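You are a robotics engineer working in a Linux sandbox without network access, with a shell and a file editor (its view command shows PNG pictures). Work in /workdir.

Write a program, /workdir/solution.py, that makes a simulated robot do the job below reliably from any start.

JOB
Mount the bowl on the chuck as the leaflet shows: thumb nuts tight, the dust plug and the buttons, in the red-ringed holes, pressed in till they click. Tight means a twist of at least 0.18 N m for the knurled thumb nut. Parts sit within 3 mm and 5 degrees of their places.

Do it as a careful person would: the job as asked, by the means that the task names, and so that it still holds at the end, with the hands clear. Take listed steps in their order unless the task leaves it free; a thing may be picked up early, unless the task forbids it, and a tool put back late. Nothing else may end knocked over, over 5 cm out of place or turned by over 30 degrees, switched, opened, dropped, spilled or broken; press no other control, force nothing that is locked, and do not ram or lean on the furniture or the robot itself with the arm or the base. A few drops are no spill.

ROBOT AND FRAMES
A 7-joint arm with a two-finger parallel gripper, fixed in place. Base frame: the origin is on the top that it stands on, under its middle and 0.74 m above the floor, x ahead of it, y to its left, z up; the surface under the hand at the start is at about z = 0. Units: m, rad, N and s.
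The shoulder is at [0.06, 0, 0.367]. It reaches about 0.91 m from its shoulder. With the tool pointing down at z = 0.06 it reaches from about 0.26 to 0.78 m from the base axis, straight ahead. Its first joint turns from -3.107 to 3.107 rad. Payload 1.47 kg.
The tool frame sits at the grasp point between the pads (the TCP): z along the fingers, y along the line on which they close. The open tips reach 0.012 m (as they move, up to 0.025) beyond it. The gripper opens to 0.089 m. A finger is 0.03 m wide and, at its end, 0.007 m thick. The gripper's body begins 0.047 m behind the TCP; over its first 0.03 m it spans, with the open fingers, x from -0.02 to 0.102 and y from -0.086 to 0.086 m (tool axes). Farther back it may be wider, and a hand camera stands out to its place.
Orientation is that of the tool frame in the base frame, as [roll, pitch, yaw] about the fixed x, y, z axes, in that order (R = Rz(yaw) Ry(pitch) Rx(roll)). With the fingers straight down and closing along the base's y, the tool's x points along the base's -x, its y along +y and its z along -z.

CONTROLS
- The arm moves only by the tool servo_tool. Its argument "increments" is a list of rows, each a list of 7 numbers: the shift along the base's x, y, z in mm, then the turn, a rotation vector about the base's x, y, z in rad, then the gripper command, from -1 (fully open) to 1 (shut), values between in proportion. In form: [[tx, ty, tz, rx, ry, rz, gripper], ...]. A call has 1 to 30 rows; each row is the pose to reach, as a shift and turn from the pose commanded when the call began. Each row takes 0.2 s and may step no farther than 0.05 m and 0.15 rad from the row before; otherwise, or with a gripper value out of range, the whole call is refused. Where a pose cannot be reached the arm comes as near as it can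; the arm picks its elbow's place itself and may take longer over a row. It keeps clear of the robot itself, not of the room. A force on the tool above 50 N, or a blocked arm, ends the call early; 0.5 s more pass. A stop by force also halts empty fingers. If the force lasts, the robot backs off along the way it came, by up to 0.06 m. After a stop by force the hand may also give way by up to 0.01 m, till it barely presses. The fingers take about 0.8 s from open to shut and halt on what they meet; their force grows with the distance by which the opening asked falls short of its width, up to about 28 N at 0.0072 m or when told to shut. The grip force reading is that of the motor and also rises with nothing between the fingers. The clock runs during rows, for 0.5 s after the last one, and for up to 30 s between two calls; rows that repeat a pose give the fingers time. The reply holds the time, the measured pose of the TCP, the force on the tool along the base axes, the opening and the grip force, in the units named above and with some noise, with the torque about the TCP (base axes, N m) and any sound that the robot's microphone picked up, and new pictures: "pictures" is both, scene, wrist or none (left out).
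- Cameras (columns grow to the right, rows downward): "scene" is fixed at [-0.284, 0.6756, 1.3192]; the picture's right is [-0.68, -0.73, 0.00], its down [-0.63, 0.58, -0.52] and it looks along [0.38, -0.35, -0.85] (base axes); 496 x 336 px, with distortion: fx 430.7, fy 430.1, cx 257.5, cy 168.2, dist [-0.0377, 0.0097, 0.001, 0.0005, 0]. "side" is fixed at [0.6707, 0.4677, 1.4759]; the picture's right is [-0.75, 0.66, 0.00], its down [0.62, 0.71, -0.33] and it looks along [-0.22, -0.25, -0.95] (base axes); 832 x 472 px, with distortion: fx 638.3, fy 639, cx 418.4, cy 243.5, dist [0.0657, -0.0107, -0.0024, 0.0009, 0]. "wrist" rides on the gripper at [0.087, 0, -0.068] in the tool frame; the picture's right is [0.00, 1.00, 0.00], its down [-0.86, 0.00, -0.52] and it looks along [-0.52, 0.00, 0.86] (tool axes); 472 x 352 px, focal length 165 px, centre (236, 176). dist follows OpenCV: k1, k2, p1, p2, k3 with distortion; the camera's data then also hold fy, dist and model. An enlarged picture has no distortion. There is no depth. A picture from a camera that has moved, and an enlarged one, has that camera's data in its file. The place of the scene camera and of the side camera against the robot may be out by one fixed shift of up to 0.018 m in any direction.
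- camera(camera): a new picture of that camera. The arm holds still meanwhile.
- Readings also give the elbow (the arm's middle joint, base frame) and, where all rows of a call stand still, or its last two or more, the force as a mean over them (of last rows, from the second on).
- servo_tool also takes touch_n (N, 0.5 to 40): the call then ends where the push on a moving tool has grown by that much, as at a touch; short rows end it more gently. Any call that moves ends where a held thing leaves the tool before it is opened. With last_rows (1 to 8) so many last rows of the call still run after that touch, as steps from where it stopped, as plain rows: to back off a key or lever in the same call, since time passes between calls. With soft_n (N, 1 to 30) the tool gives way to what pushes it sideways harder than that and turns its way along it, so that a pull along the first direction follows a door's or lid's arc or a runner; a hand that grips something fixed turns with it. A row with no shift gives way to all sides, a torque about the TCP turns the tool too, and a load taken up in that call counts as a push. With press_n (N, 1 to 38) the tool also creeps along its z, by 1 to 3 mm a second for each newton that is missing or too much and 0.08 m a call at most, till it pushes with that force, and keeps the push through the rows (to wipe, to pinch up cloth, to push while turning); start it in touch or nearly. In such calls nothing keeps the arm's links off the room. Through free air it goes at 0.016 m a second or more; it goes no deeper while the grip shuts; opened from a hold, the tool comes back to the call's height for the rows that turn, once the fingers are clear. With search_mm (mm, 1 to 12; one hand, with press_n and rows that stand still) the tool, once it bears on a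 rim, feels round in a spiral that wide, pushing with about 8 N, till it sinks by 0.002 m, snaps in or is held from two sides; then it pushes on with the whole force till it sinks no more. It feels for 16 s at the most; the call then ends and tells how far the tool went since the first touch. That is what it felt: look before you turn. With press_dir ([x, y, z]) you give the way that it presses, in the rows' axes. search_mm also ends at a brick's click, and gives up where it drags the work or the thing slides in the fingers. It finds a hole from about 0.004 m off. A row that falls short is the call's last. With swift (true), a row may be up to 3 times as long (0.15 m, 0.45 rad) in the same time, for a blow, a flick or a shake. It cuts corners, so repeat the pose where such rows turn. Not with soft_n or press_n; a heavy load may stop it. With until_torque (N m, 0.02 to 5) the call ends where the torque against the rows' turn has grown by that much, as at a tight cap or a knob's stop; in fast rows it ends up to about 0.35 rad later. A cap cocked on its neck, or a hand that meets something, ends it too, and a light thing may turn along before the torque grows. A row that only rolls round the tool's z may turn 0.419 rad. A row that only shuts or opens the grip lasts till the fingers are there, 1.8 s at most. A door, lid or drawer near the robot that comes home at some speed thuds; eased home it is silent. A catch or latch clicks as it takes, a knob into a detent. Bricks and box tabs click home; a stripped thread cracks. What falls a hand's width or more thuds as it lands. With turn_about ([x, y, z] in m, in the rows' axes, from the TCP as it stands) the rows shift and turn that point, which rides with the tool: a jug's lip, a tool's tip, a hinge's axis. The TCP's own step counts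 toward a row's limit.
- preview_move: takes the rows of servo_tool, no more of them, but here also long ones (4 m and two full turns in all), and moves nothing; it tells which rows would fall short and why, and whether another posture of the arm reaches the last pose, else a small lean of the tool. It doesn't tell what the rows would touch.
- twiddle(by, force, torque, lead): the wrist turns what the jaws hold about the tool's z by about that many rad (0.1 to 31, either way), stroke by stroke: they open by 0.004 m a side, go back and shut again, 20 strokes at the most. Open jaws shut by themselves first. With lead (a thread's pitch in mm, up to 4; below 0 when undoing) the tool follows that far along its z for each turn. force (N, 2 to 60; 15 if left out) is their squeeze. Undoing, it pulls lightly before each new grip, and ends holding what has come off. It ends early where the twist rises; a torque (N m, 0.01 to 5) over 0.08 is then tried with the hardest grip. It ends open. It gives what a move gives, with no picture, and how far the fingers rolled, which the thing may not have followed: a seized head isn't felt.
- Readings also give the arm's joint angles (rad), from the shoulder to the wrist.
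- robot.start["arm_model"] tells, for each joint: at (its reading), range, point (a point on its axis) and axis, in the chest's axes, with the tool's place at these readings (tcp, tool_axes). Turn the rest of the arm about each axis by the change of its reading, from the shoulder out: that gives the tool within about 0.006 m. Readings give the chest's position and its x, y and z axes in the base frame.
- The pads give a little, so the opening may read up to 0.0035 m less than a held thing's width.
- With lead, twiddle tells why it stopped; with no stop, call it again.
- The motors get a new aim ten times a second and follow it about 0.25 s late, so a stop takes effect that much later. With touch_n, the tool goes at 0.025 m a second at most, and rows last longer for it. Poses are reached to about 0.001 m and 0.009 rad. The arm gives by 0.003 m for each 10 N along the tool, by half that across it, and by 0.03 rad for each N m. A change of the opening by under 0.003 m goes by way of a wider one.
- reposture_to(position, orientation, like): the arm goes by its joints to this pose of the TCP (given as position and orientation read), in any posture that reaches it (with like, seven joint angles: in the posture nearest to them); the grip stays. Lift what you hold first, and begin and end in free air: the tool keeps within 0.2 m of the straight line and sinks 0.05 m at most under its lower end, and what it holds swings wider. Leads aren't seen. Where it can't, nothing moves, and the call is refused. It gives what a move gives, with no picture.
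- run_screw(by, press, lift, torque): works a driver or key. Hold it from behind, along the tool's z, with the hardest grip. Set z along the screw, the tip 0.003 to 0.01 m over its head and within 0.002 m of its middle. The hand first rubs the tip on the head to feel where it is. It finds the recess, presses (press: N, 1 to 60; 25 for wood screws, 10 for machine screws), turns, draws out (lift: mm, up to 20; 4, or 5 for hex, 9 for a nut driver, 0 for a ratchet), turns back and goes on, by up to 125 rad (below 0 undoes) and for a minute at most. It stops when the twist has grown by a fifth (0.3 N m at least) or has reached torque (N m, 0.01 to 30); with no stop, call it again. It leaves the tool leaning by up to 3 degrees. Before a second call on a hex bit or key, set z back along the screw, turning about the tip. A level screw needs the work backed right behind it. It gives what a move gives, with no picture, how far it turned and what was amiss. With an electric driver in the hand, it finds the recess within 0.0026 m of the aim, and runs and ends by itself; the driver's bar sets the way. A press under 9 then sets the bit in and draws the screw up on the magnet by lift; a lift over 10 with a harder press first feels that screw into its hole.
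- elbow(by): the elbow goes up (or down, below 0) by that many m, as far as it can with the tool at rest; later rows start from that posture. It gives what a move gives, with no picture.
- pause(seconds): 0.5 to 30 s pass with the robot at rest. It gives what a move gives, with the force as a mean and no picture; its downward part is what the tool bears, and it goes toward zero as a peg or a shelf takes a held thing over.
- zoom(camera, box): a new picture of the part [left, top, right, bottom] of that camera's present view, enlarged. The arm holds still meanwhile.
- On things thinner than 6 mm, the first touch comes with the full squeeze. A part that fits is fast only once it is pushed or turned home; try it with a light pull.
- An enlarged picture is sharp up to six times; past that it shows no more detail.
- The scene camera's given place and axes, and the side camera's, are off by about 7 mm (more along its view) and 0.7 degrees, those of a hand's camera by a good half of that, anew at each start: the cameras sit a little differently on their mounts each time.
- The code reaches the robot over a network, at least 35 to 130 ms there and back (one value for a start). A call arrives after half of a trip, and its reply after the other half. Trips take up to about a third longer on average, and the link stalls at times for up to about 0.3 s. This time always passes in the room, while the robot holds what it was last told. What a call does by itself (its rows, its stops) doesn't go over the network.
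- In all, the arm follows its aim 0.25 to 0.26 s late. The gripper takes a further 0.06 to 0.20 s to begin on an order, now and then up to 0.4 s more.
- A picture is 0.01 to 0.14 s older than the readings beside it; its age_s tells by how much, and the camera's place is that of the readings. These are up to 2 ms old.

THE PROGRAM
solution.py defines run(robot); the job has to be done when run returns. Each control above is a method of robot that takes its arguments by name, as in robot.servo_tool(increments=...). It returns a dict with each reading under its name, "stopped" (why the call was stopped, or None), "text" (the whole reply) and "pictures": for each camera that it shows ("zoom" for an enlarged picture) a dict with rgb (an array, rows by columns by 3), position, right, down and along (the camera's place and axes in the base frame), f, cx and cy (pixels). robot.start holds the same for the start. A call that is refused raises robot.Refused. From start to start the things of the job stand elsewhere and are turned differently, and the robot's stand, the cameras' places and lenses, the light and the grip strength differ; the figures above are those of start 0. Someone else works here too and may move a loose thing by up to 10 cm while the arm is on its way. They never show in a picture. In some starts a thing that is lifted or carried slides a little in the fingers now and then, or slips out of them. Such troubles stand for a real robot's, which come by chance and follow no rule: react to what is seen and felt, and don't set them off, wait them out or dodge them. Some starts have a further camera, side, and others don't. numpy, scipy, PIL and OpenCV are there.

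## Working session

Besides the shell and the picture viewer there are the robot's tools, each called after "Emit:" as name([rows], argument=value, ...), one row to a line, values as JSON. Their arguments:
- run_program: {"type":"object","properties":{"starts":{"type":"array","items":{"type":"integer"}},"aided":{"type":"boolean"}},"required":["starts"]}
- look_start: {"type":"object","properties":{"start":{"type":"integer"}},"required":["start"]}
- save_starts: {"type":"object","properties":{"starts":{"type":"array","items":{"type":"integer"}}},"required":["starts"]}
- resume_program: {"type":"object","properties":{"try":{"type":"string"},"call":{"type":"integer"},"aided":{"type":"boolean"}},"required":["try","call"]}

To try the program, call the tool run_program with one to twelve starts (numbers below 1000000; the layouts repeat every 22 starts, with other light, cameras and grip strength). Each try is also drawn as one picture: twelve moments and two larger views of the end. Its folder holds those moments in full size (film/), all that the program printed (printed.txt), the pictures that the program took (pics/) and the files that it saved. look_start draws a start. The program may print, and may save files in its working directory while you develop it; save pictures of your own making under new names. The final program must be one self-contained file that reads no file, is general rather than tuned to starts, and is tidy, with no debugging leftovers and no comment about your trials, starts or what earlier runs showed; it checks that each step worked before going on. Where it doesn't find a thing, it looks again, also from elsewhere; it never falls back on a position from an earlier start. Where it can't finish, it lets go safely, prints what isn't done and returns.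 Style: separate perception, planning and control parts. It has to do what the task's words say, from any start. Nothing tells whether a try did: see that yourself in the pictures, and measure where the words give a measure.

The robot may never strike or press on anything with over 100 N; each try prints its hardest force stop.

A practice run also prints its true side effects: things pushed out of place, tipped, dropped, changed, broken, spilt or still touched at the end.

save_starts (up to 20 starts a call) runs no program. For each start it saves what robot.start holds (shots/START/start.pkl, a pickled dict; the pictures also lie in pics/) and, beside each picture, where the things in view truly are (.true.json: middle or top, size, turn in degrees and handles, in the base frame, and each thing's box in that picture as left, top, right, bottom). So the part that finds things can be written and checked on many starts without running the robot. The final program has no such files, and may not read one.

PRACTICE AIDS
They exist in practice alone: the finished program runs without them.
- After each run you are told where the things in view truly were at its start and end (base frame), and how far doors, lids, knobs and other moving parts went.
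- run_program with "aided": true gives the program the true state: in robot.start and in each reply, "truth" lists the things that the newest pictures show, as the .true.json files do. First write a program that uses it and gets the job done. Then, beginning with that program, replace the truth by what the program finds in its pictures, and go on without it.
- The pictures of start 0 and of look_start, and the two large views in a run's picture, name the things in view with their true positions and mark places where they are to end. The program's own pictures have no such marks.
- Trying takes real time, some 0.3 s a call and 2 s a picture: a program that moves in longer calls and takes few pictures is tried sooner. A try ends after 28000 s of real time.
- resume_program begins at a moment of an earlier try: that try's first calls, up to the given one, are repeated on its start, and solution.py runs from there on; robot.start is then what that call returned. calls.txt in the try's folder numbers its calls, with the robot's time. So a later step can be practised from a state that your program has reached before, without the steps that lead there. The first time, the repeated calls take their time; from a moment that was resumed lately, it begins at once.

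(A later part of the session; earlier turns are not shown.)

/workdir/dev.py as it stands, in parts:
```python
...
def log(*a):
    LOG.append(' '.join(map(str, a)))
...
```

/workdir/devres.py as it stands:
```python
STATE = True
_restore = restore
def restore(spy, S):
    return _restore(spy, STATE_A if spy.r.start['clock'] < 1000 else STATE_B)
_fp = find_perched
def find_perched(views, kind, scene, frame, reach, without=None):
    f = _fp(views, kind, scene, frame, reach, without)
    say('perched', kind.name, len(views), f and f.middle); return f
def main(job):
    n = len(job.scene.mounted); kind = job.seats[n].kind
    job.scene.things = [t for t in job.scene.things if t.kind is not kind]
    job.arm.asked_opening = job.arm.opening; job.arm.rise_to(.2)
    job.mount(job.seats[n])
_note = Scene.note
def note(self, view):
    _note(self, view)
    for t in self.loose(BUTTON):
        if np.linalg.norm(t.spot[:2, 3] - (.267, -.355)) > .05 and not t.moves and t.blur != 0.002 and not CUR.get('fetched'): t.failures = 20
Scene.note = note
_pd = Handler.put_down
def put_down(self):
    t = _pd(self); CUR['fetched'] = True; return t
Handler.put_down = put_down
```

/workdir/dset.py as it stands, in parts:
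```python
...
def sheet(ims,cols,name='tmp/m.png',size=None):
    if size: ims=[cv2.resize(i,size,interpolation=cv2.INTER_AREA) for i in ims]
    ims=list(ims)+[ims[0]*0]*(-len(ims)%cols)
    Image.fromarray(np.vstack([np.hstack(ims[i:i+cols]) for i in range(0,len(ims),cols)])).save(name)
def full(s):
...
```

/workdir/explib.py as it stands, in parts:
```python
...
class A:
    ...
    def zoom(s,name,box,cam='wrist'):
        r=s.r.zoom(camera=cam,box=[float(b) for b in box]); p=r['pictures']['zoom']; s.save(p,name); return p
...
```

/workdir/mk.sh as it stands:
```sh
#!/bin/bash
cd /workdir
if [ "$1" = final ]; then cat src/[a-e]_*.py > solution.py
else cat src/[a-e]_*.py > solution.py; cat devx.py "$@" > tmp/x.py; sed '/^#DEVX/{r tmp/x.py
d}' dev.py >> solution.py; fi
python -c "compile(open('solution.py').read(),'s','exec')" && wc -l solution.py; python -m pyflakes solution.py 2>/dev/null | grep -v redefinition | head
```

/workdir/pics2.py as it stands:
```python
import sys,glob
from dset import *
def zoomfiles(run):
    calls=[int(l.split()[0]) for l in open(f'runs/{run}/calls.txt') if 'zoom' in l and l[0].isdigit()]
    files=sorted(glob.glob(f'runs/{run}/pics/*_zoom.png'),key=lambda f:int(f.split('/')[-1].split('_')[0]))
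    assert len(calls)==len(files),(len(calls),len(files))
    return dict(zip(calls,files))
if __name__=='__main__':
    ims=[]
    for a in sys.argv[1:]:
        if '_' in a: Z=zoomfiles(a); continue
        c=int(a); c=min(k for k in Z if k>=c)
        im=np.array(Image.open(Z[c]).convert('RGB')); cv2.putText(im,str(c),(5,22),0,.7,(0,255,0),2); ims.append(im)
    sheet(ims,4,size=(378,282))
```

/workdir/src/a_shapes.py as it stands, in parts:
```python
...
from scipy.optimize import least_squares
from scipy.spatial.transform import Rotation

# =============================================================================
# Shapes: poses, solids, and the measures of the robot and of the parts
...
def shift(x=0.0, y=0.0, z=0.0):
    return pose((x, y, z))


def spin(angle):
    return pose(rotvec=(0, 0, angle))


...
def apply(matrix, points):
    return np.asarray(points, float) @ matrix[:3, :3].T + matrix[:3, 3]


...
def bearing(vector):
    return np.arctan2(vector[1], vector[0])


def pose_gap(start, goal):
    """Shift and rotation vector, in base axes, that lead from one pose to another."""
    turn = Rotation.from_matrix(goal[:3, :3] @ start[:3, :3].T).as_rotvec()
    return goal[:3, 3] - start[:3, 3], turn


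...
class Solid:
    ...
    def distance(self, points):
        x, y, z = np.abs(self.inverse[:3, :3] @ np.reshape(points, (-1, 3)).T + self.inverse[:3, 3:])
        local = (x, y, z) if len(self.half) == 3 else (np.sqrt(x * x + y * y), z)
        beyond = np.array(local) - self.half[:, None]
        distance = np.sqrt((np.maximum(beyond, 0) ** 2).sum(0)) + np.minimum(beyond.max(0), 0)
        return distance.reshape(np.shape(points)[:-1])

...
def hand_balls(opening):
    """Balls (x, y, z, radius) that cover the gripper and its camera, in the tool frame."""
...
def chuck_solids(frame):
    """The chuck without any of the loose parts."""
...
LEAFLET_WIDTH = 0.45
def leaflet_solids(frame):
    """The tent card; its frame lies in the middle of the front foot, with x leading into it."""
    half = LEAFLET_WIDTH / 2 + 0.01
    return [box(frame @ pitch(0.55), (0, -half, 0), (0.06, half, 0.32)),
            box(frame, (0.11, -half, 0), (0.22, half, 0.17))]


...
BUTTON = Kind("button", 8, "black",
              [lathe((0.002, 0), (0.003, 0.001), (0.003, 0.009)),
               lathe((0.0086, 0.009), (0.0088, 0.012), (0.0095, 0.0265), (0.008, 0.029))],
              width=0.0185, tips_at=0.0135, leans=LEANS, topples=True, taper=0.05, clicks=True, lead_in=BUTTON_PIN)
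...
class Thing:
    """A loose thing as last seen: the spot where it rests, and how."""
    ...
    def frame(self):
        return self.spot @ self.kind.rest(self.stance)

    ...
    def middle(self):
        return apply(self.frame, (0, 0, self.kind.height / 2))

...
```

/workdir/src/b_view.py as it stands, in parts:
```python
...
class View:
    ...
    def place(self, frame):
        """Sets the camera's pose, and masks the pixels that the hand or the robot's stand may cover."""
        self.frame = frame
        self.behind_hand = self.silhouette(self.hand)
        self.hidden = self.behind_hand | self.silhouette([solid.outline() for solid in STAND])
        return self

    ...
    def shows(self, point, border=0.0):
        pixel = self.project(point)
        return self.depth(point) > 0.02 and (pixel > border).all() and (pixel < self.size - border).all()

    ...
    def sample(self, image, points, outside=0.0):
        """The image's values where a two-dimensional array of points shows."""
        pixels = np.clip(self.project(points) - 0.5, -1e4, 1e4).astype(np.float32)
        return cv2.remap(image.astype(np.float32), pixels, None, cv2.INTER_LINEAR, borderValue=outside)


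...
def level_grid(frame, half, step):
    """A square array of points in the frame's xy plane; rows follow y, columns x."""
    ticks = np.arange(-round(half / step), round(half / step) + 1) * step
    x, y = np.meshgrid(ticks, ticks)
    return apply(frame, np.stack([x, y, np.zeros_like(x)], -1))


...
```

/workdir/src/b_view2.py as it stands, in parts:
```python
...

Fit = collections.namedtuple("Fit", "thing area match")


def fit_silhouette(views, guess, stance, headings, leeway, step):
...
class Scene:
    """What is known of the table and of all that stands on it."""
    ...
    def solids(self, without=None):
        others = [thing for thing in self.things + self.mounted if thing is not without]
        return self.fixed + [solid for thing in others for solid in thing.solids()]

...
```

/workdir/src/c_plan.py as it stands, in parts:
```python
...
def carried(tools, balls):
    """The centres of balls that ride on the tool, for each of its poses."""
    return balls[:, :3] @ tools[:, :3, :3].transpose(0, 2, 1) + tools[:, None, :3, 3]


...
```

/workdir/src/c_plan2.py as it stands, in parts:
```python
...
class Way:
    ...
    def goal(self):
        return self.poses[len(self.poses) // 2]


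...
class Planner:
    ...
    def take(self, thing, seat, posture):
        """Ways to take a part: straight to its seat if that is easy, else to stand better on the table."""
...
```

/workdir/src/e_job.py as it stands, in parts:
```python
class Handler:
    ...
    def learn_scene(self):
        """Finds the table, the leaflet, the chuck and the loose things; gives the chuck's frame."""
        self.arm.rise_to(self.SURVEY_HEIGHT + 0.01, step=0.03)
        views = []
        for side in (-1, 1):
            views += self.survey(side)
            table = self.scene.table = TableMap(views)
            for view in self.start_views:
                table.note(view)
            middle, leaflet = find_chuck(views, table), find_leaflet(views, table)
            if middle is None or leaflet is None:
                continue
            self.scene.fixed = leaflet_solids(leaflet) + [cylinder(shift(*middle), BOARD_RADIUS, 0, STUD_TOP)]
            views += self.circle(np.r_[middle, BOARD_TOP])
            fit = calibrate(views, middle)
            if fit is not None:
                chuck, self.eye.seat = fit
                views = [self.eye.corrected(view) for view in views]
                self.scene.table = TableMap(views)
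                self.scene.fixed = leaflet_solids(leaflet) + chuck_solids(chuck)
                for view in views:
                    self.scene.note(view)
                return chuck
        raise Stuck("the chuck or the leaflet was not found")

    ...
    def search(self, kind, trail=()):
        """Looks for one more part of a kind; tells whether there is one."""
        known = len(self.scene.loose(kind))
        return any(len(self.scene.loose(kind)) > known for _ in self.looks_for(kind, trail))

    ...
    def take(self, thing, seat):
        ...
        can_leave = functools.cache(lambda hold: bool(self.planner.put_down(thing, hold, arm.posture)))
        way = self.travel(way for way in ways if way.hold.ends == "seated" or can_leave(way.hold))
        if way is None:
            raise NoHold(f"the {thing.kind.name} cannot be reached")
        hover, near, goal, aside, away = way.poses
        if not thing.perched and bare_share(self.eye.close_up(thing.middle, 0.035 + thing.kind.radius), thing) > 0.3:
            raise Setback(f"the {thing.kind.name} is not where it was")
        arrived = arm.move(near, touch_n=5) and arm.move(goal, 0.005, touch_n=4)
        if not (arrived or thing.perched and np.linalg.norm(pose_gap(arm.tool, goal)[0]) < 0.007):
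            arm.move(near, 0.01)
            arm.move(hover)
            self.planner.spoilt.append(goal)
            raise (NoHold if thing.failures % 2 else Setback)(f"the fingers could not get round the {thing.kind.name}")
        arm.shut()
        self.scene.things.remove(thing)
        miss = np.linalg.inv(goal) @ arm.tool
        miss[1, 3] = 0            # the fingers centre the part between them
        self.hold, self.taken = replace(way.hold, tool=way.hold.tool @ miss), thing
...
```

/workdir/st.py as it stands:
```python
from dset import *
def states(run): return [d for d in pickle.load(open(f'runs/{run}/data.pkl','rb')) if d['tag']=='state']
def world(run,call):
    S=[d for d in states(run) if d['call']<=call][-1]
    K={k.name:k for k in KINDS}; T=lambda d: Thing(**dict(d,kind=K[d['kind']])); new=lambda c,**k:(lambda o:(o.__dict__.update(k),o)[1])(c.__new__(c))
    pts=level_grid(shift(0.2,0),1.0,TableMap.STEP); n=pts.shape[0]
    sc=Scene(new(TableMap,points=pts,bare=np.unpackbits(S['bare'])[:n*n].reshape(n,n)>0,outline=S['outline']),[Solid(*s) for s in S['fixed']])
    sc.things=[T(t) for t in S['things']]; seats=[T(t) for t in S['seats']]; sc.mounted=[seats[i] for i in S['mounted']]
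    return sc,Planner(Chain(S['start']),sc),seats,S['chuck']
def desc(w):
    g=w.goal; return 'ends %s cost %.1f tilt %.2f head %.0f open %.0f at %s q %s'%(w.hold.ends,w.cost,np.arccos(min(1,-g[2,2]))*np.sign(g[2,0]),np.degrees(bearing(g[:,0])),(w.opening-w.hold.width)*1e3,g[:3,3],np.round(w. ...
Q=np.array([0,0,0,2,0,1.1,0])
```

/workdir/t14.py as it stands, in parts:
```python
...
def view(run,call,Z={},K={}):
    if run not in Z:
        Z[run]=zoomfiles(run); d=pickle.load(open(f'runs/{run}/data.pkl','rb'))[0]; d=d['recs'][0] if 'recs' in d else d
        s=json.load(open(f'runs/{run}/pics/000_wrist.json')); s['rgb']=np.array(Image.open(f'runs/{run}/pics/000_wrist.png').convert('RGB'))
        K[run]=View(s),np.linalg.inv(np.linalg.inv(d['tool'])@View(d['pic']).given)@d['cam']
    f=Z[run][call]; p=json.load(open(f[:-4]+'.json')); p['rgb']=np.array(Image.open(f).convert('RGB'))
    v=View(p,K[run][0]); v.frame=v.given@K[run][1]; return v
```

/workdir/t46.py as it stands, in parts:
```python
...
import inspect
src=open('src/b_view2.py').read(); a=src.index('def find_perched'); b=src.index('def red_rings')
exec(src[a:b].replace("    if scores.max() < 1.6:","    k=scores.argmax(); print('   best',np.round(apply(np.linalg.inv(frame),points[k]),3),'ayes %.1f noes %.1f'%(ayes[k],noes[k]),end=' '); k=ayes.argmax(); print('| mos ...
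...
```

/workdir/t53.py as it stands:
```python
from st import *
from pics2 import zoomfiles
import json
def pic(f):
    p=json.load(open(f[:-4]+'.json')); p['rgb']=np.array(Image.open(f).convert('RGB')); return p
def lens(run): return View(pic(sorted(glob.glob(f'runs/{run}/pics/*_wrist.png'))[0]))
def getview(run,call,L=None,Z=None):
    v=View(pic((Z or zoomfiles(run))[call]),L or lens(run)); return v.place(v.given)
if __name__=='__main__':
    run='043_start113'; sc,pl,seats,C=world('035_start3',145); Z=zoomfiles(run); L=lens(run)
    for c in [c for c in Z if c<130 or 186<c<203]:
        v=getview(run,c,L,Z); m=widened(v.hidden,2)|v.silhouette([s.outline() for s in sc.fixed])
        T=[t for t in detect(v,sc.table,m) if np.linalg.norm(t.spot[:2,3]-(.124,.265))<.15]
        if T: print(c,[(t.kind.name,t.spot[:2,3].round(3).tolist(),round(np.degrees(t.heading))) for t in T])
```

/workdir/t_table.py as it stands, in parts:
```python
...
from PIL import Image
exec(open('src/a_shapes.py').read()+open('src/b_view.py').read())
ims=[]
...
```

```bash
cd /workdir && cat > t64.py <<'EOF'
from t53 import *
for run in sys.argv[1:]:
    S=states(run)[0]; Z=zoomfiles(run); L=lens(run); f,h=S['fixed'][1]; F=f@shift(-.165,0,-.085); res=[]; ends=[]
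    for c in Z:
        if c>50: break
        v=getview(run,c,L,Z); v.place(v.given@S['seat'])
        if apply(np.linalg.inv(F),v.position)[0]>-.03: continue
        xs=np.arange(-.05,.05,.001)
        for y in (-.18,-.09,0,.09,.18):
            P=apply(F,np.c_[xs,np.full(100,y),np.zeros(100)])
            if not (v.shows(P[0],3) and v.shows(P[-1],3)): continue
            t=v.sample(v.table,P[None])[0]>.5
            if t[:15].all() and not t[-15:].any(): res.append((y,xs[np.nonzero(t)[0].max()]))
    r=np.array(res); print(run,F[:2,3].round(3),round(np.degrees(bearing(F[:,0]))),len(r),{y:round(1e3*np.median(r[r[:,0]==y,1])) for y in sorted(set(r[:,0].tolist()))} if len(r) else '')
EOF
python t64.py $(ls runs | grep "044\|042"); python - <<'EOF'
from st import *
sc,pl,seats,C=world('044_start117',662)
for name,p,tilt in (('first',(0.5049,0.075,0.0357),0),):
    pass
t=Thing(BUTTON,shift(.4957,.0707)@spin(np.radians(-150)),'lying'); sc.things=[x for x in sc.things if x.kind is not BUTTON]+[t]
for w in pl.take(t,seats[16],Q)[:1]:
    b=hand_balls(w.opening); c=carried(w.goal[None],b)[0]
    print(desc(w),[(i,round(1e3*(s.distance(c)-b[:,3]).min())) for i,s in enumerate(sc.solids(t)) if (s.distance(c)-b[:,3]).min()<.03])
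EOF
```

```text
042_start45 [0.58 0.1 ] 0 11 {-0.18: -4, -0.09: -4, 0.0: -6, 0.09: -6, 0.18: -7}
042_start46 [0.52 0.05] -2 12 {-0.18: -3, -0.09: -3, 0.0: -3, 0.09: -3, 0.18: -2}
042_start48 [0.585 0.3  ] 0 9 {-0.18: -1, -0.09: -1, 0.0: -2, 0.09: -3, 0.18: -4}
042_start49 [0.57  0.125] 0 12 {-0.18: 2, -0.09: -2, 0.0: -4, 0.09: -8, 0.18: -9}
042_start50 [0.565 0.3  ] 2 9 {-0.18: -1, -0.09: -2, 0.0: -4, 0.09: -5, 0.18: -7}
042_start51 [0.55  0.325] -2 10 {-0.18: 3, -0.09: 3, 0.0: 1, 0.09: -1}
042_start52 [0.56 0.17] 0 6 {-0.18: 4, 0.09: -1, 0.18: -2}
042_start54 [0.065 0.595] 90 7 {-0.18: -20, -0.09: -18, 0.0: -17, 0.18: -14}
042_start60 [0.51 0.17] 0 12 {-0.18: 0, -0.09: 0, 0.09: 2, 0.18: 3}
042_start61 [0.575 0.095] 2 12 {-0.18: -2, -0.09: -5, 0.0: -6, 0.09: -8, 0.18: -9}
042_start62 [0.525 0.07 ] 4 10 {-0.18: -14, -0.09: -14, 0.0: -13, 0.09: -13, 0.18: 9}
042_start63 [0.585 0.285] 0 8 {-0.18: -14, -0.09: -14, 0.0: -13, 0.09: -14, 0.18: -13}
044_start113 [0.585 0.295] 0 12 {-0.18: -2, -0.09: -1, 0.0: -1, 0.09: -1, 0.18: 0}
044_start117 [0.56  0.295] 0 10 {-0.18: -15, -0.09: -13, 0.0: -11, 0.09: -10, 0.18: -8}
044_start209 [0.31  0.495] 48 8 {-0.18: -5, -0.09: -4, 0.0: -4, 0.09: -5, 0.18: -4}
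044_start210 [0.245 0.6  ] 44 8 {-0.18: -23, -0.09: -22, 0.0: -21, 0.09: -19, 0.18: 6}
044_start211 [0.575 0.28 ] 0 9 {-0.18: 1, -0.09: 2, 0.0: 2, 0.09: 1, 0.18: 0}
044_start212 [0.12  0.555] 92 4 {-0.18: -2, 0.0: -2}
044_start213 [0.575 0.23 ] -2 8 {-0.18: -2, -0.09: -2, 0.0: -1, 0.09: 1, 0.18: 2}
044_start214 [0.52  0.185] 0 11 {-0.18: -9, -0.09: -8, 0.0: -7, 0.09: -6, 0.18: -5}
044_start215 [0.57  0.105] 2 12 {-0.18: 1, -0.09: -1, 0.0: -3, 0.09: -4, 0.18: -5}
044_start216 [0.515 0.095] 2 10 {-0.18: 1, -0.09: -2, 0.0: -5, 0.09: -8, 0.18: -10}
044_start217 [0.57  0.265] 0 7 {-0.09: 2, 0.0: 2, 0.09: 3, 0.18: 2}
044_start218 [0.53  0.155] 0 12 {-0.18: -7, -0.09: -8, 0.0: -8, 0.09: -8, 0.18: 11}
ends lying cost 5.1 tilt -0.05 head 30 open 16 at [0.5034 0.0751 0.0268] q [ 0.2  0.3 -0.   2.3 -0.   0.6 -0.3] [(0, 11), (2, 23), (9, 23), (28, 12)]
```

```bash
cd /workdir && python - <<'EOF'
p='src/b_view2.py'; s=open(p).read()
s=s.replace('''

Fit = collections.namedtuple''','''

def true_up_leaflet(views, frame):
    """Moves the leaflet's frame onto the line at which the bare table ends in front of it."""
    along, across = np.linspace(-0.04, 0.04, 81), np.linspace(-0.16, 0.16, 17)
    points = apply(frame, np.stack([*np.meshgrid(along, across), np.zeros((17, 81))], -1))
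    bare = np.any([view.sample(view.table, points) > 0.5 for view in views
                   if (view.position - frame[:3, 3]) @ frame[:3, 0] < -0.03], 0) | np.zeros(points.shape[:2], bool)
    has_end = bare[:, :10].all(1) & ~bare[:, -10:].any(1)
    if has_end.sum() < 6:
        return frame
    slope, offset, *_ = theilslopes(along[bare[has_end].sum(1)], across[has_end], method="joint")
    return frame @ shift(offset) @ spin(-slope)


Fit = collections.namedtuple''')
open(p,'w').write(s)
p='src/a_shapes.py'; s=open(p).read()
s=s.replace('''from scipy.spatial.transform import Rotation
''','''from scipy.spatial.transform import Rotation
from scipy.stats import theilslopes
''')
open(p,'w').write(s)
p='src/e_job.py'; s=open(p).read()
s=s.replace('''                self.scene.fixed = leaflet_solids(leaflet) + chuck_solids(chuck)
''','''                self.scene.fixed = leaflet_solids(true_up_leaflet(views, leaflet)) + chuck_solids(chuck)
''')
s=s.replace('''        if not (arrived or thing.perched and np.linalg.norm(pose_gap(arm.tool, goal)[0]) < 0.007):
''','''        if not (arrived or np.linalg.norm(pose_gap(arm.tool, goal)[0]) < (0.007 if thing.perched else 0.002)):
''')
open(p,'w').write(s)
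EOF
python -c "import scipy; print(scipy.__version__)"
cat > t65.py <<'EOF'
from t53 import *
ims=[]
for run in sys.argv[1:]:
    S=states(run)[0]; Z=zoomfiles(run); L=lens(run); f,h=S['fixed'][1]; F=f@shift(-.165,0,-.085)
    first=int(re.search(r'(\d+) zoom[^\n]*\n(?:[^\n]*\n){0,3}?== (inspect|mount)',open(f'runs/{run}/log.txt').read())[1])
    V=[getview(run,c,L,Z) for c in Z if c<=first]; [v.place(v.given@S['seat']) for v in V]
    G=true_up_leaflet(V,F); d=np.linalg.inv(F)@G; print(run,'%.0f mm %.1f deg'%(d[0,3]*1e3,np.degrees(bearing(d[:,0]))),end=' | ')
    g=level_grid(G,.3,.002)[:,110:230]; bare=np.any([v.sample(v.table,g)>.5 for v in V],0); im=np.dstack([bare*200]*3).astype(np.uint8)
    cv2.rectangle(im,(40,150-117),(40+110,150+117),(255,0,0)); ims.append(im)
sheet(ims,8)
EOF
python t65.py $(ls runs | grep "044\|042")
```

```text
1.16.1
042_start45 -4 mm 0.7 deg | 042_start46 -1 mm -0.0 deg | 042_start48 -1 mm 0.5 deg | 042_start49 -3 mm 1.7 deg | 042_start50 -3 mm 1.0 deg | 042_start51 3 mm 1.1 deg | 042_start52 2 mm 1.0 deg | 042_start54 -15 mm -0.9 deg | 042_start60 3 mm -0.5 deg | 042_start61 -4 mm 1.1 deg | 042_start62 -11 mm -0.0 deg | 042_start63 -12 mm 0.0 deg | 044_start113 0 mm 0.0 deg | 044_start117 -10 mm -1.0 deg | 044_start209 -3 mm 0.3 deg | 044_start210 -19 mm -1.1 deg | 044_start211 3 mm 0.5 deg | 044_start212 -1 mm -0.0 deg | 044_start213 2 mm -0.7 deg | 044_start214 -5 mm -0.6 deg | 044_start215 -1 mm 1.1 deg | 044_start216 -3 mm 1.9 deg | 044_start217 5 mm 0.5 deg | 044_start218 -6 mm 0.0 deg | 
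```

View /workdir/tmp/m.png

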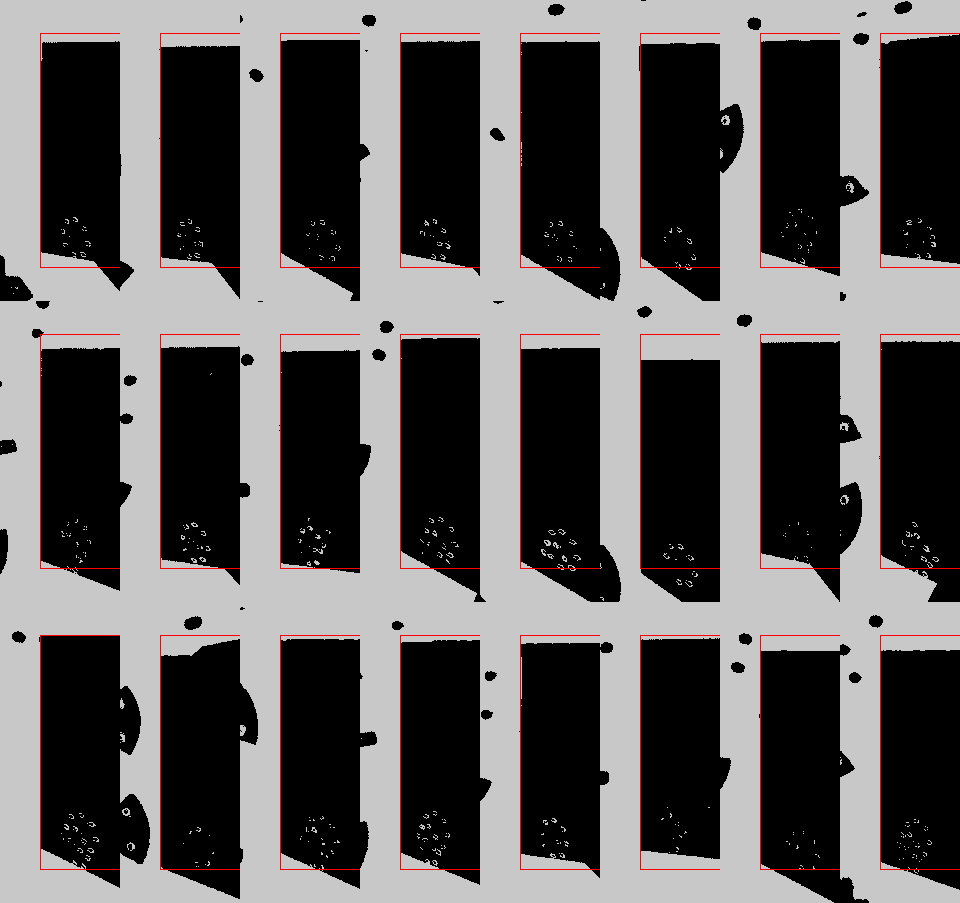

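```bash
cd /workdir && python - <<'EOF'
p='src/b_view2.py'; s=open(p).read()
a=s.index('def true_up_leaflet'); b=s.index('Fit = collections.namedtuple')
s=s[:a]+'''def true_up_leaflet(views, frame):
    """Moves the leaflet's frame onto the line at which the bare table ends in front of it, and to its middle."""
    views = [view for view in views if (view.position - frame[:3, 3]) @ frame[:3, 0] < -0.03]

    def is_bare(along, across):
        points = apply(frame, np.stack(np.broadcast_arrays(along, across[:, None], 0.0), -1))
        return sum((view.sample(view.table, points) for view in views), np.zeros(points.shape[:2])) > 0.5

    along, across = np.linspace(-0.04, 0.04, 81), np.linspace(-0.16, 0.16, 17)
    bare = is_bare(along, across)
    ends = -0.04 + 0.001 * bare.sum(1)
    rows = bare[:, :10].all(1) & ~bare[:, -10:].any(1) & (np.abs(ends - np.median(ends)) < 0.012)
    if rows.sum() < 6:
        return frame
    slope, offset = np.polyfit(across[rows], ends[rows], 1)
    frame = frame @ shift(offset) @ spin(-slope)
    across = np.linspace(0.15, 0.3, 76)
    left, right = (across[is_bare(0.006, side * across).argmax()] for side in (1, -1))
    return frame @ shift(y=(left - right) / 2) if abs(left + right - LEAFLET_WIDTH) < 0.04 else frame


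'''+s[b:]
open(p,'w').write(s)
p='src/a_shapes.py'; s=open(p).read()
s=s.replace('''from scipy.stats import theilslopes
''','')
open(p,'w').write(s)
p='devres.py'; s=open(p).read()
a=s.index('_note = Scene.note'); b=s.index('_pd = Handler')
s=s[:a]+'''_note = Scene.note
def note(self, view):
    _note(self, view)
    self.things = [t for t in self.things if t.kind is not BUTTON or CUR.get('fetched') or np.linalg.norm(t.spot[:2, 3] - (.267, -.355)) < .07]
Scene.note = note
'''+s[b:]
open(p,'w').write(s)
EOF
awk 'length>120' src/*.py; sed -i "s/print(run,'%.0f mm %.1f deg'%(d\[0,3\]\*1e3,/print(run,'%.0f %.0f mm %.1f deg'%(d[0,3]*1e3,d[1,3]*1e3,/" t65.py; python t65.py $(ls runs | grep "044\|042"); ./mk.sh tmp/sa.py tmp/sb.py devres.py
```

```text
042_start45 -4 -6 mm 0.7 deg | 042_start46 -1 4 mm -0.1 deg | 042_start48 -0 -6 mm 0.6 deg | 042_start49 -3 -5 mm 1.8 deg | 042_start50 -2 -3 mm 1.0 deg | 042_start51 3 2 mm 1.0 deg | 042_start52 2 -7 mm 1.0 deg | 042_start54 -15 -4 mm -0.8 deg | 042_start60 3 8 mm -0.4 deg | 042_start61 -4 5 mm 1.2 deg | 042_start62 -11 12 mm -0.1 deg | 042_start63 -11 -11 mm 0.4 deg | 044_start113 0 10 mm -0.2 deg | 044_start117 -10 32 mm -1.0 deg | 044_start209 -2 -6 mm 0.4 deg | 044_start210 -19 -4 mm -1.1 deg | 044_start211 3 -19 mm 0.5 deg | 044_start212 -1 20 mm -0.1 deg | 044_start213 2 -10 mm -0.7 deg | 044_start214 -6 -9 mm -0.7 deg | 044_start215 -0 -7 mm 1.5 deg | 044_start216 -3 -15 mm 1.9 deg | 044_start217 5 11 mm 0.5 deg | 044_start218 -6 9 mm 0.2 deg | 2346 solution.py
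```

View /workdir/tmp/m.png

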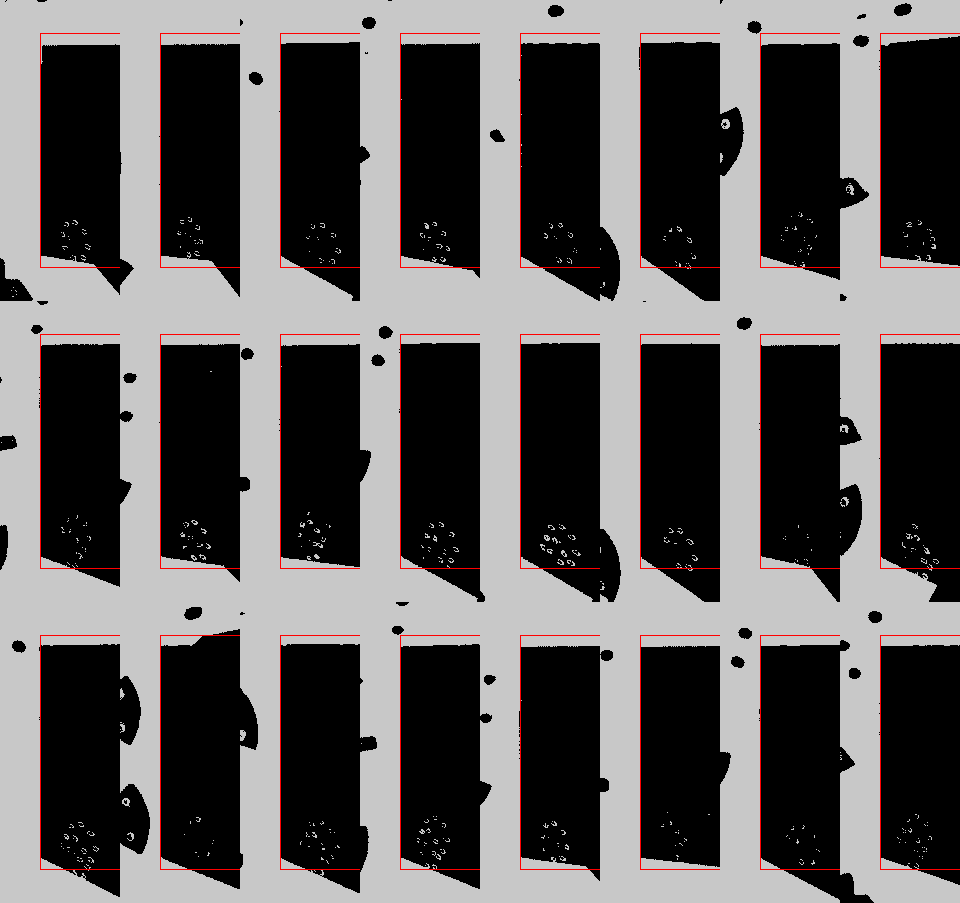

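Emit:
resume_program(try="043_start117", call=612, aided=true)

```text
start 117: the program ran to its end; ended at 1736 s after 79 calls; force stops 0; side effects: none; picture: runs/051_start117/film.png
truly, at the start (base frame, m): bowl jaw middle [0.178, 0.312, 0.005], turned 28.0 degrees; bowl jaw middle [0.158, 0.497, 0.005], turned 158.0 degrees; bowl jaw middle [0.365, 0.357, 0.005], turned -1.0 degrees; bowl jaw middle [0.456, 0.553, 0.005], turned -98.0 degrees; upturned cherry bowl middle [0.564, -0.326, 0.035], turned -117.0 degrees; red dust plug middle [0.216, -0.064, 0.013], turned 153.0 degrees; knurled thumb nut middle [0.451, 0.174, 0.009], turned 9.0 degrees; rubber button middle [0.396, -0.277, 0.015], turned 81.0 degrees; knurled thumb nut middle [0.465, -0.07, 0.009], turned 25.0 degrees; rubber button middle [0.435, -0.183, 0.015], turned -145.0 degrees; rubber button middle [0.213, -0.008, 0.015], turned -137.0 degrees; knurled thumb nut middle [0.387, 0.226, 0.009], turned -91.0 degrees; rubber button middle [0.137, -0.233, 0.015], turned -48.0 degrees; rubber button middle [0.36, -0.113, 0.015], turned 164.0 degrees; knurled thumb nut middle [0.548, 0.015, 0.009], turned 83.0 degrees; rubber button middle [0.351, -0.267, 0.015], turned 71.0 degrees
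truly, at the end (base frame, m): bowl jaw middle [0.399, 0.07, 0.093], turned -89.0 degrees; bowl jaw middle [0.261, 0.069, 0.093], turned 91.0 degrees; bowl jaw middle [0.33, 0.139, 0.093], turned 0.0 degrees; bowl jaw middle [0.33, 0.001, 0.093], turned -180.0 degrees; upturned cherry bowl middle [0.564, -0.326, 0.035], turned -117.0 degrees; red dust plug middle [0.33, 0.07, 0.088], turned -96.0 degrees; knurled thumb nut middle [0.33, 0.024, 0.107], turned 93.0 degrees; rubber button middle [0.065, -0.313, 0.015], turned 77.0 degrees; rubber button middle [0.499, 0.073, 0.009], turned -63.0 degrees; knurled thumb nut middle [0.33, 0.116, 0.107], turned -156.0 degrees; rubber button middle [0.445, -0.077, 0.009], turned 35.0 degrees; rubber button middle [0.12, -0.441, 0.015], turned -69.0 degrees; knurled thumb nut middle [0.376, 0.07, 0.107], turned 176.0 degrees; rubber button middle [0.138, -0.363, 0.009], turned 147.0 degrees; rubber button middle [0.413, 0.037, 0.104], turned -166.0 degrees; knurled thumb nut middle [0.284, 0.07, 0.107], turned -91.0 degrees
[78] done
calls 79 real 115s cpu 10s
```

```bash
cd /workdir && cat mk.sh && ls runs | tail -5 && cat runs/051_start117/log.txt | head -100; wc -l src/*.py
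```

```text
#!/bin/bash
cd /workdir
if [ "$1" = final ]; then cat src/[a-e]_*.py > solution.py
else cat src/[a-e]_*.py > solution.py; cat devx.py "$@" > tmp/x.py; sed '/^#DEVX/{r tmp/x.py
d}' dev.py >> solution.py; fi
python -c "compile(open('solution.py').read(),'s','exec')" && wc -l solution.py; python -m pyflakes solution.py 2>/dev/null | grep -v redefinition | head
047_start113
048_start117
049_start113
050_start117
051_start117
1 1626s pause {'seconds': 0.5} -> [0.1103, -0.3271, 0.2221] F [0.16, -0.07, 0.09] M [0.02, -0.01, -0.07] w 88.5 g0  
== mount button
== search button
2 1628s reposture_to [-0.23  0.15 -0.03  2.1  -0.01  0.9  -1.51] -> [0.5293, -0.1301, 0.249] F [0.2, -0.1, -0.5] M [-0.02, 0.01, -0.03] w 88.5 g0  
3 1631s reposture_to [ 0.89  0.6  -0.    1.51 -0.    1.03 -0.37] -> [0.4522, 0.4792, 0.2217] F [0.6, 0.7, 0.2] M [0.04, -0.02, 0.01] w 88.5 g0  
4 1633s servo_tool (1, [0.0, 0.0, 0.0], -1.0, {}) -> [0.4504, 0.48, 0.2217] F [0.12, 0.14, -0.05] M [0.0, 0.0, 0.0] w 88.5 g0  
5 zoom [ 70.   0. 394. 241.] None
6 1635s reposture_to [ 1.22  0.35  0.21  2.    0.04  1.01 -0.07] -> [0.1139, 0.4668, 0.1844] F [0.2, 0.4, 0.0] M [-0.03, -0.03, -0.01] w 88.5 g0  
7 1636s reposture_to [1.56 0.11 0.39 2.48 0.1  0.99 0.21] -> [-0.0724, 0.2631, 0.1494] F [0.0, -0.2, -0.6] M [0.0, 0.02, -0.02] w 88.5 g0  
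8 zoom [ 68.  44. 395. 288.] None
   no way
   no way
   no way
   no way
   no way
9 1639s reposture_to [ 0.49 -0.17  0.24  2.49  0.04  1.04  0.28] -> [0.3022, 0.2151, 0.2288] F [-0.4, 0.1, 0.5] M [0.01, 0.01, -0.02] w 88.5 g0  
10 1642s reposture_to [-0.51 -0.45  0.    2.5   0.    1.09  0.34] -> [0.3537, -0.1626, 0.3174] F [0.4, -0.4, -0.5] M [0.02, -0.02, 0.01] w 88.5 g0  
11 1645s reposture_to [-0.51  0.84 -0.07  1.34 -0.07  0.62  0.34] -> [0.6716, -0.4009, 0.1833] F [-0.3, -0.6, -0.1] M [0.0, 0.08, 0.0] w 88.5 g0  
12 zoom [ 71.   0. 393. 240.] None
13 1648s reposture_to [-0.51 -0.45  0.    2.5   0.    1.09  0.35] -> [0.3526, -0.1635, 0.3188] F [-0.1, 0.4, -0.5] M [-0.02, -0.01, -0.01] w 88.5 g0  
14 1651s reposture_to [ 0.78 -0.45  0.    2.5   0.    1.09 -0.06] -> [0.2976, 0.237, 0.3175] F [0.1, -1.1, -0.1] M [-0.02, 0.0, 0.0] w 88.5 g0  
15 1654s reposture_to [ 0.78  0.98  0.01  1.1   0.01  0.71 -0.06] -> [0.5969, 0.5464, 0.1825] F [-0.1, 0.5, -0.7] M [0.02, 0.04, -0.03] w 88.5 g0  
16 zoom [ 71.   0. 394. 241.] None
17 1657s reposture_to [ 0.76 -0.45  0.    2.5   0.    1.09 -0.04] -> [0.3021, 0.2319, 0.3185] F [0.1, 0.8, -0.5] M [-0.01, 0.01, 0.0] w 88.5 g0  
18 1660s reposture_to [-0.54 -0.41 -0.    2.44  0.08  1.12 -0.88] -> [0.3663, -0.1632, 0.3289] F [0.1, -0.1, 0.0] M [-0.01, -0.01, 0.03] w 88.5 g0  
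19 1662s reposture_to [-1.83 -0.37 -0.    2.37  0.16  1.16 -1.73] -> [-0.0029, -0.3538, 0.3403] F [-0.6, 0.3, -0.1] M [-0.04, -0.02, 0.0] w 88.5 g0  
20 zoom [  0.   0. 281. 210.] None
21 zoom [191.   0. 472. 210.] None
22 1664s reposture_to [-1.4  -0.37 -0.    2.37  0.16  1.16 -1.73] -> [0.1546, -0.347, 0.3399] F [-0.3, 0.1, 0.4] M [-0.01, 0.03, -0.01] w 88.5 g0  
23 zoom [  0.   0. 281. 210.] None
24 zoom [191.   0. 472. 210.] None
25 1666s reposture_to [-0.96 -0.37 -0.    2.37  0.16  1.16 -1.73] -> [0.2907, -0.276, 0.3396] F [-0.2, -0.5, 0.6] M [-0.02, 0.01, -0.02] w 88.5 g0  
26 zoom [  0.   0. 281. 210.] None
27 zoom [191.   0. 472. 210.] None
28 1668s reposture_to [-0.52 -0.37 -0.    2.37  0.16  1.16 -1.73] -> [0.3858, -0.1521, 0.3393] F [0.3, 0.8, 0.2] M [0.04, 0.0, 0.02] w 88.5 g0  
29 zoom [  0.   0. 281. 210.] None
30 zoom [191.   0. 472. 210.] None
31 1670s reposture_to [-0.09 -0.37 -0.    2.38  0.16  1.16 -1.73] -> [0.4192, -0.0006, 0.3396] F [0.3, -0.1, -0.1] M [0.0, -0.01, 0.03] w 88.5 g0  
32 zoom [  0.   0. 281. 210.] None
33 zoom [191.   0. 472. 210.] None
34 1672s reposture_to [ 0.35 -0.37 -0.    2.38  0.16  1.16 -1.73] -> [0.3864, 0.1518, 0.3405] F [0.2, 0.3, 0.9] M [0.01, 0.02, 0.0] w 88.5 g0  
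35 zoom [  0.   0. 281. 210.] None
36 zoom [191.   0. 472. 210.] None
37 1673s reposture_to [ 0.79 -0.37 -0.    2.38  0.16  1.16 -1.73] -> [0.2906, 0.2753, 0.3395] F [1.3, 0.0, 0.1] M [-0.02, 0.02, 0.01] w 88.5 g0  
38 zoom [  0.   0. 281. 210.] None
39 zoom [191.   0. 472. 210.] None
40 1676s reposture_to [ 1.22 -0.37 -0.    2.38  0.16  1.16 -1.73] -> [0.1535, 0.3479, 0.3401] F [-1.1, -0.4, -0.6] M [-0.01, 0.0, -0.01] w 88.5 g0  
41 zoom [  0.   0. 281. 210.] None
42 zoom [191.   0. 472. 210.] None
43 1677s reposture_to [ 1.66 -0.37 -0.    2.38  0.16  1.16 -1.73] -> [-0.0027, 0.3546, 0.3398] F [-0.5, 0.1, -1.1] M [-0.03, -0.01, 0.02] w 88.5 g0  
44 zoom [  0.   0. 281. 210.] None
45 zoom [191.   0. 472. 210.] None
== inspect button upright [ 0.3315 -0.3333]
46 1681s reposture_to [ 0.45 -0.12  0.01  2.48  0.09  0.79 -0.4 ] -> [0.4027, 0.1805, 0.2287] F [0.5, -0.8, -0.1] M [0.02, -0.02, 0.03] w 88.5 g0  
47 1683s reposture_to [-0.73  0.13 -0.    2.59 -0.    0.42  0.94] -> [0.34, -0.2528, 0.1236] F [0.0, -0.2, 0.4] M [-0.01, -0.01, 0.01] w 88.5 g0  
48 zoom [ 54.   0. 404. 261.] None
49 zoom [173.  30. 289. 116.] None
50 1687s reposture_to [-0.89  0.32 -0.    2.4  -0.    0.42 -0.47] -> [0.3293, -0.3321, 0.1023] F [0.0, -0.2, -0.6] M [0.0, 0.01, 0.0] w 88.5 g0  
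51 zoom [ 53.  33. 407. 297.] None
52 zoom [173. 123. 290. 210.] None
   measured upright 0.73 head 0 
== take button upright [ 0.3295 -0.3335]
53 1691s servo_tool (1, [0.0, 0.0, 0.0], 0.22, {}) -> [0.3296, -0.3322, 0.1024] F [0.18, -0.12, 0.15] M [0.0, -0.02, -0.02] w 34.4 g0  
54 1693s reposture_to [-0.87  0.38 -0.01  2.03 -0.03  1.08 -0.07] -> [0.3307, -0.3345, 0.1598] F [0.2, -0.6, 0.6] M [0.06, 0.03, 0.02] w 34.4 g0  
55 1694s reposture_to [-0.87  0.44 -0.01  2.04 -0.03  1.01 -0.07] -> [0.3311, -0.335, 0.1285] F [-0.1, 0.6, -1.0] M [-0.03, -0.03, 0.01] w 34.4 g0  
   way: ends seated cost 0.2 tilt -0.35 open 16 goal [ 0.3306 -0.3346  0.0422]
57 zoom [174.  84. 287. 168.] None
58 1696s servo_tool (2, [0.0, -0.0, -45.9], 0.22, {'touch_n': 5}) -> [0.3323, -0.3325, 0.0798] F [0.0, 0.0, 0.2] M [0.01, 0.0, -0.01] w 34.0 g0  
59 1699s servo_tool (9, [0.0, 0.0, -40.0], 0.22, {'touch_n': 4}) -> [0.3303, -0.3342, 0.0419] F [-0.2, 0.1, 0.5] M [0.02, -0.01, 0.01] w 34.0 g0  
60 1700s servo_tool (2, [0.0, 0.0, 0.0], 1.0, {}) -> [0.3304, -0.334, 0.0419] F [0.35, 0.13, -0.12] M [-0.02, 0.01, -0.01] w 18.7 g28  
61 1703s servo_tool (9, [0.0, 0.0, 40.0], 1.0, {}) -> [0.33, -0.3337, 0.0836] F [-0.3, -0.1, 0.5] M [0.04, -0.01, 0.0] w 18.7 g28  
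62 1704s servo_tool (6, [0.0, 0.0, 60.5], 1.0, {}) -> [0.3297, -0.3344, 0.1442] F [-0.7, 0.4, -0.2] M [-0.03, -0.02, 0.01] w 18.7 g28  
== fit button upright [0.2482 0.035 ]
63 1707s reposture_to [ 0.2  -0.44  0.    2.87 -0.02  1.06 -0.05] -> [0.2481, 0.0357, 0.1871] F [1.5, -0.6, 0.5] M [0.02, 0.03, 0.0] w 18.7 g28  
   way: ends seated cost 2.2 tilt -0.35 open 16 goal [0.2491 0.0353 0.1309]
65 1710s servo_tool (8, [0.0, 0.0, -39.5], 1.0, {'touch_n': 4}) -> [0.2499, 0.0359, 0.1471] F [0.6, -0.4, 0.8] M [0.0, 0.03, 0.0] w 18.7 g28  
66 1713s servo_tool (22, [0.0, 0.0, -21.0], 1.0, {'touch_n': 3}) -> [0.2491, 0.0352, 0.1376] F [1.0, 0.7, 1.1] M [-0.01, 0.01, 0.02] w 18.7 g28 stopped in row 13: the force on the tool changed by as much as was asked; t 
67 1715s servo_tool (11, [0.0, 0.1, -10.7], 1.0, {'touch_n': 11}) -> [0.2489, 0.0353, 0.1339] F [0.7, 0.4, -2.2] M [-0.01, -0.04, -0.01] w 18.7 g28 stopped in row 8: the force on the tool changed by as much as was asked; th 
68 1718s servo_tool (12, [0.2, -0.0, -11.0], 1.0, {'touch_n': 18}) -> [0.2486, 0.0351, 0.1308] F [0.2, -0.8, 0.9] M [0.03, 0.0, 0.04] w 18.7 g28 stopped in row 11: the force on the tool changed by as much as was asked; t {'heard': 'snap'}
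   insert button True calls 4 off [-0.5 -0.2 -0.1]
69 1719s servo_tool (1, [0.0, 0.0, 0.0], 0.22, {}) -> [0.2496, 0.0359, 0.1308] F [-0.23, -0.05, 0.28] M [0.01, 0.01, -0.01] w 33.9 g0  
70 1721s servo_tool (6, [0.0, 0.0, 45.1], 0.22, {}) -> [0.249, 0.0355, 0.1772] F [-0.2, -0.3, -0.1] M [-0.01, 0.0, -0.01] w 33.9 g0  
71 zoom [184. 119. 275. 187.] None
72 1723s servo_tool (2, [0.0, 0.0, 0.0], 1.0, {}) -> [0.249, 0.0355, 0.177] F [-0.05, -0.3, -0.1] M [0.02, -0.01, -0.02] w 0.0 g22  
73 1725s reposture_to [ 0.95 -0.5  -0.59  2.84  1.15  0.11  0.07] -> [0.4284, 0.1464, 0.2675] F [0.4, -0.5, 0.2] M [0.01, -0.03, 0.02] w 0.0 g22  
74 1727s reposture_to [ 1.71 -0.59 -1.19  2.79  2.32 -0.78  0.19] -> [0.2478, 0.0348, 0.169] F [0.1, -0.8, 0.8] M [-0.02, 0.0, 0.01] w 0.0 g22  
76 1729s servo_tool (4, [0.0, 0.0, -18.5], 1.0, {'touch_n': 4}) -> [0.2481, 0.035, 0.1504] F [-0.7, -0.3, -0.8] M [-0.01, 0.02, -0.01] w 0.0 g22  
77 1733s servo_tool (24, [0.0, 0.0, -23.3], 1.0, {'touch_n': 32}) -> [0.2483, 0.0353, 0.1423] F [-0.6, 0.6, 1.0] M [0.0, 0.01, 0.05] w 0.0 g22 stopped in row 21: the force on the tool changed by as much as was asked; t 
78 1734s servo_tool (2, [0.0, 0.0, 27.1], 1.0, {}) -> [0.2482, 0.0341, 0.1685] F [-0.6, 0.4, 0.1] M [-0.01, 0.01, -0.03] w 0.0 g22  
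   top excess -0.1 button 32
!! done
79 1736s servo_tool (7, [0.0, 0.0, 131.5], 1.0, {}) -> [0.2476, 0.0353, 0.3012] F [-0.2, 0.9, -0.6] M [0.01, 0.0, -0.01] w 0.0 g22     339 src/a_shapes.py
   186 src/b_view.py
   360 src/b_view2.py
   231 src/c_plan.py
   347 src/c_plan2.py
   145 src/d_arm.py
   582 src/e_job.py
  2190 total
```

```bash
cd /workdir && rm -rf src_bak7 && cp -r src src_bak7 && ./mk.sh final && awk 'length>120' solution.py | wc -l && grep -n "open(\|pickle\|truth\|np.save\|imwrite" solution.py | head; cp solution.py final_v7.py
```

```text
2190 solution.py
0
```

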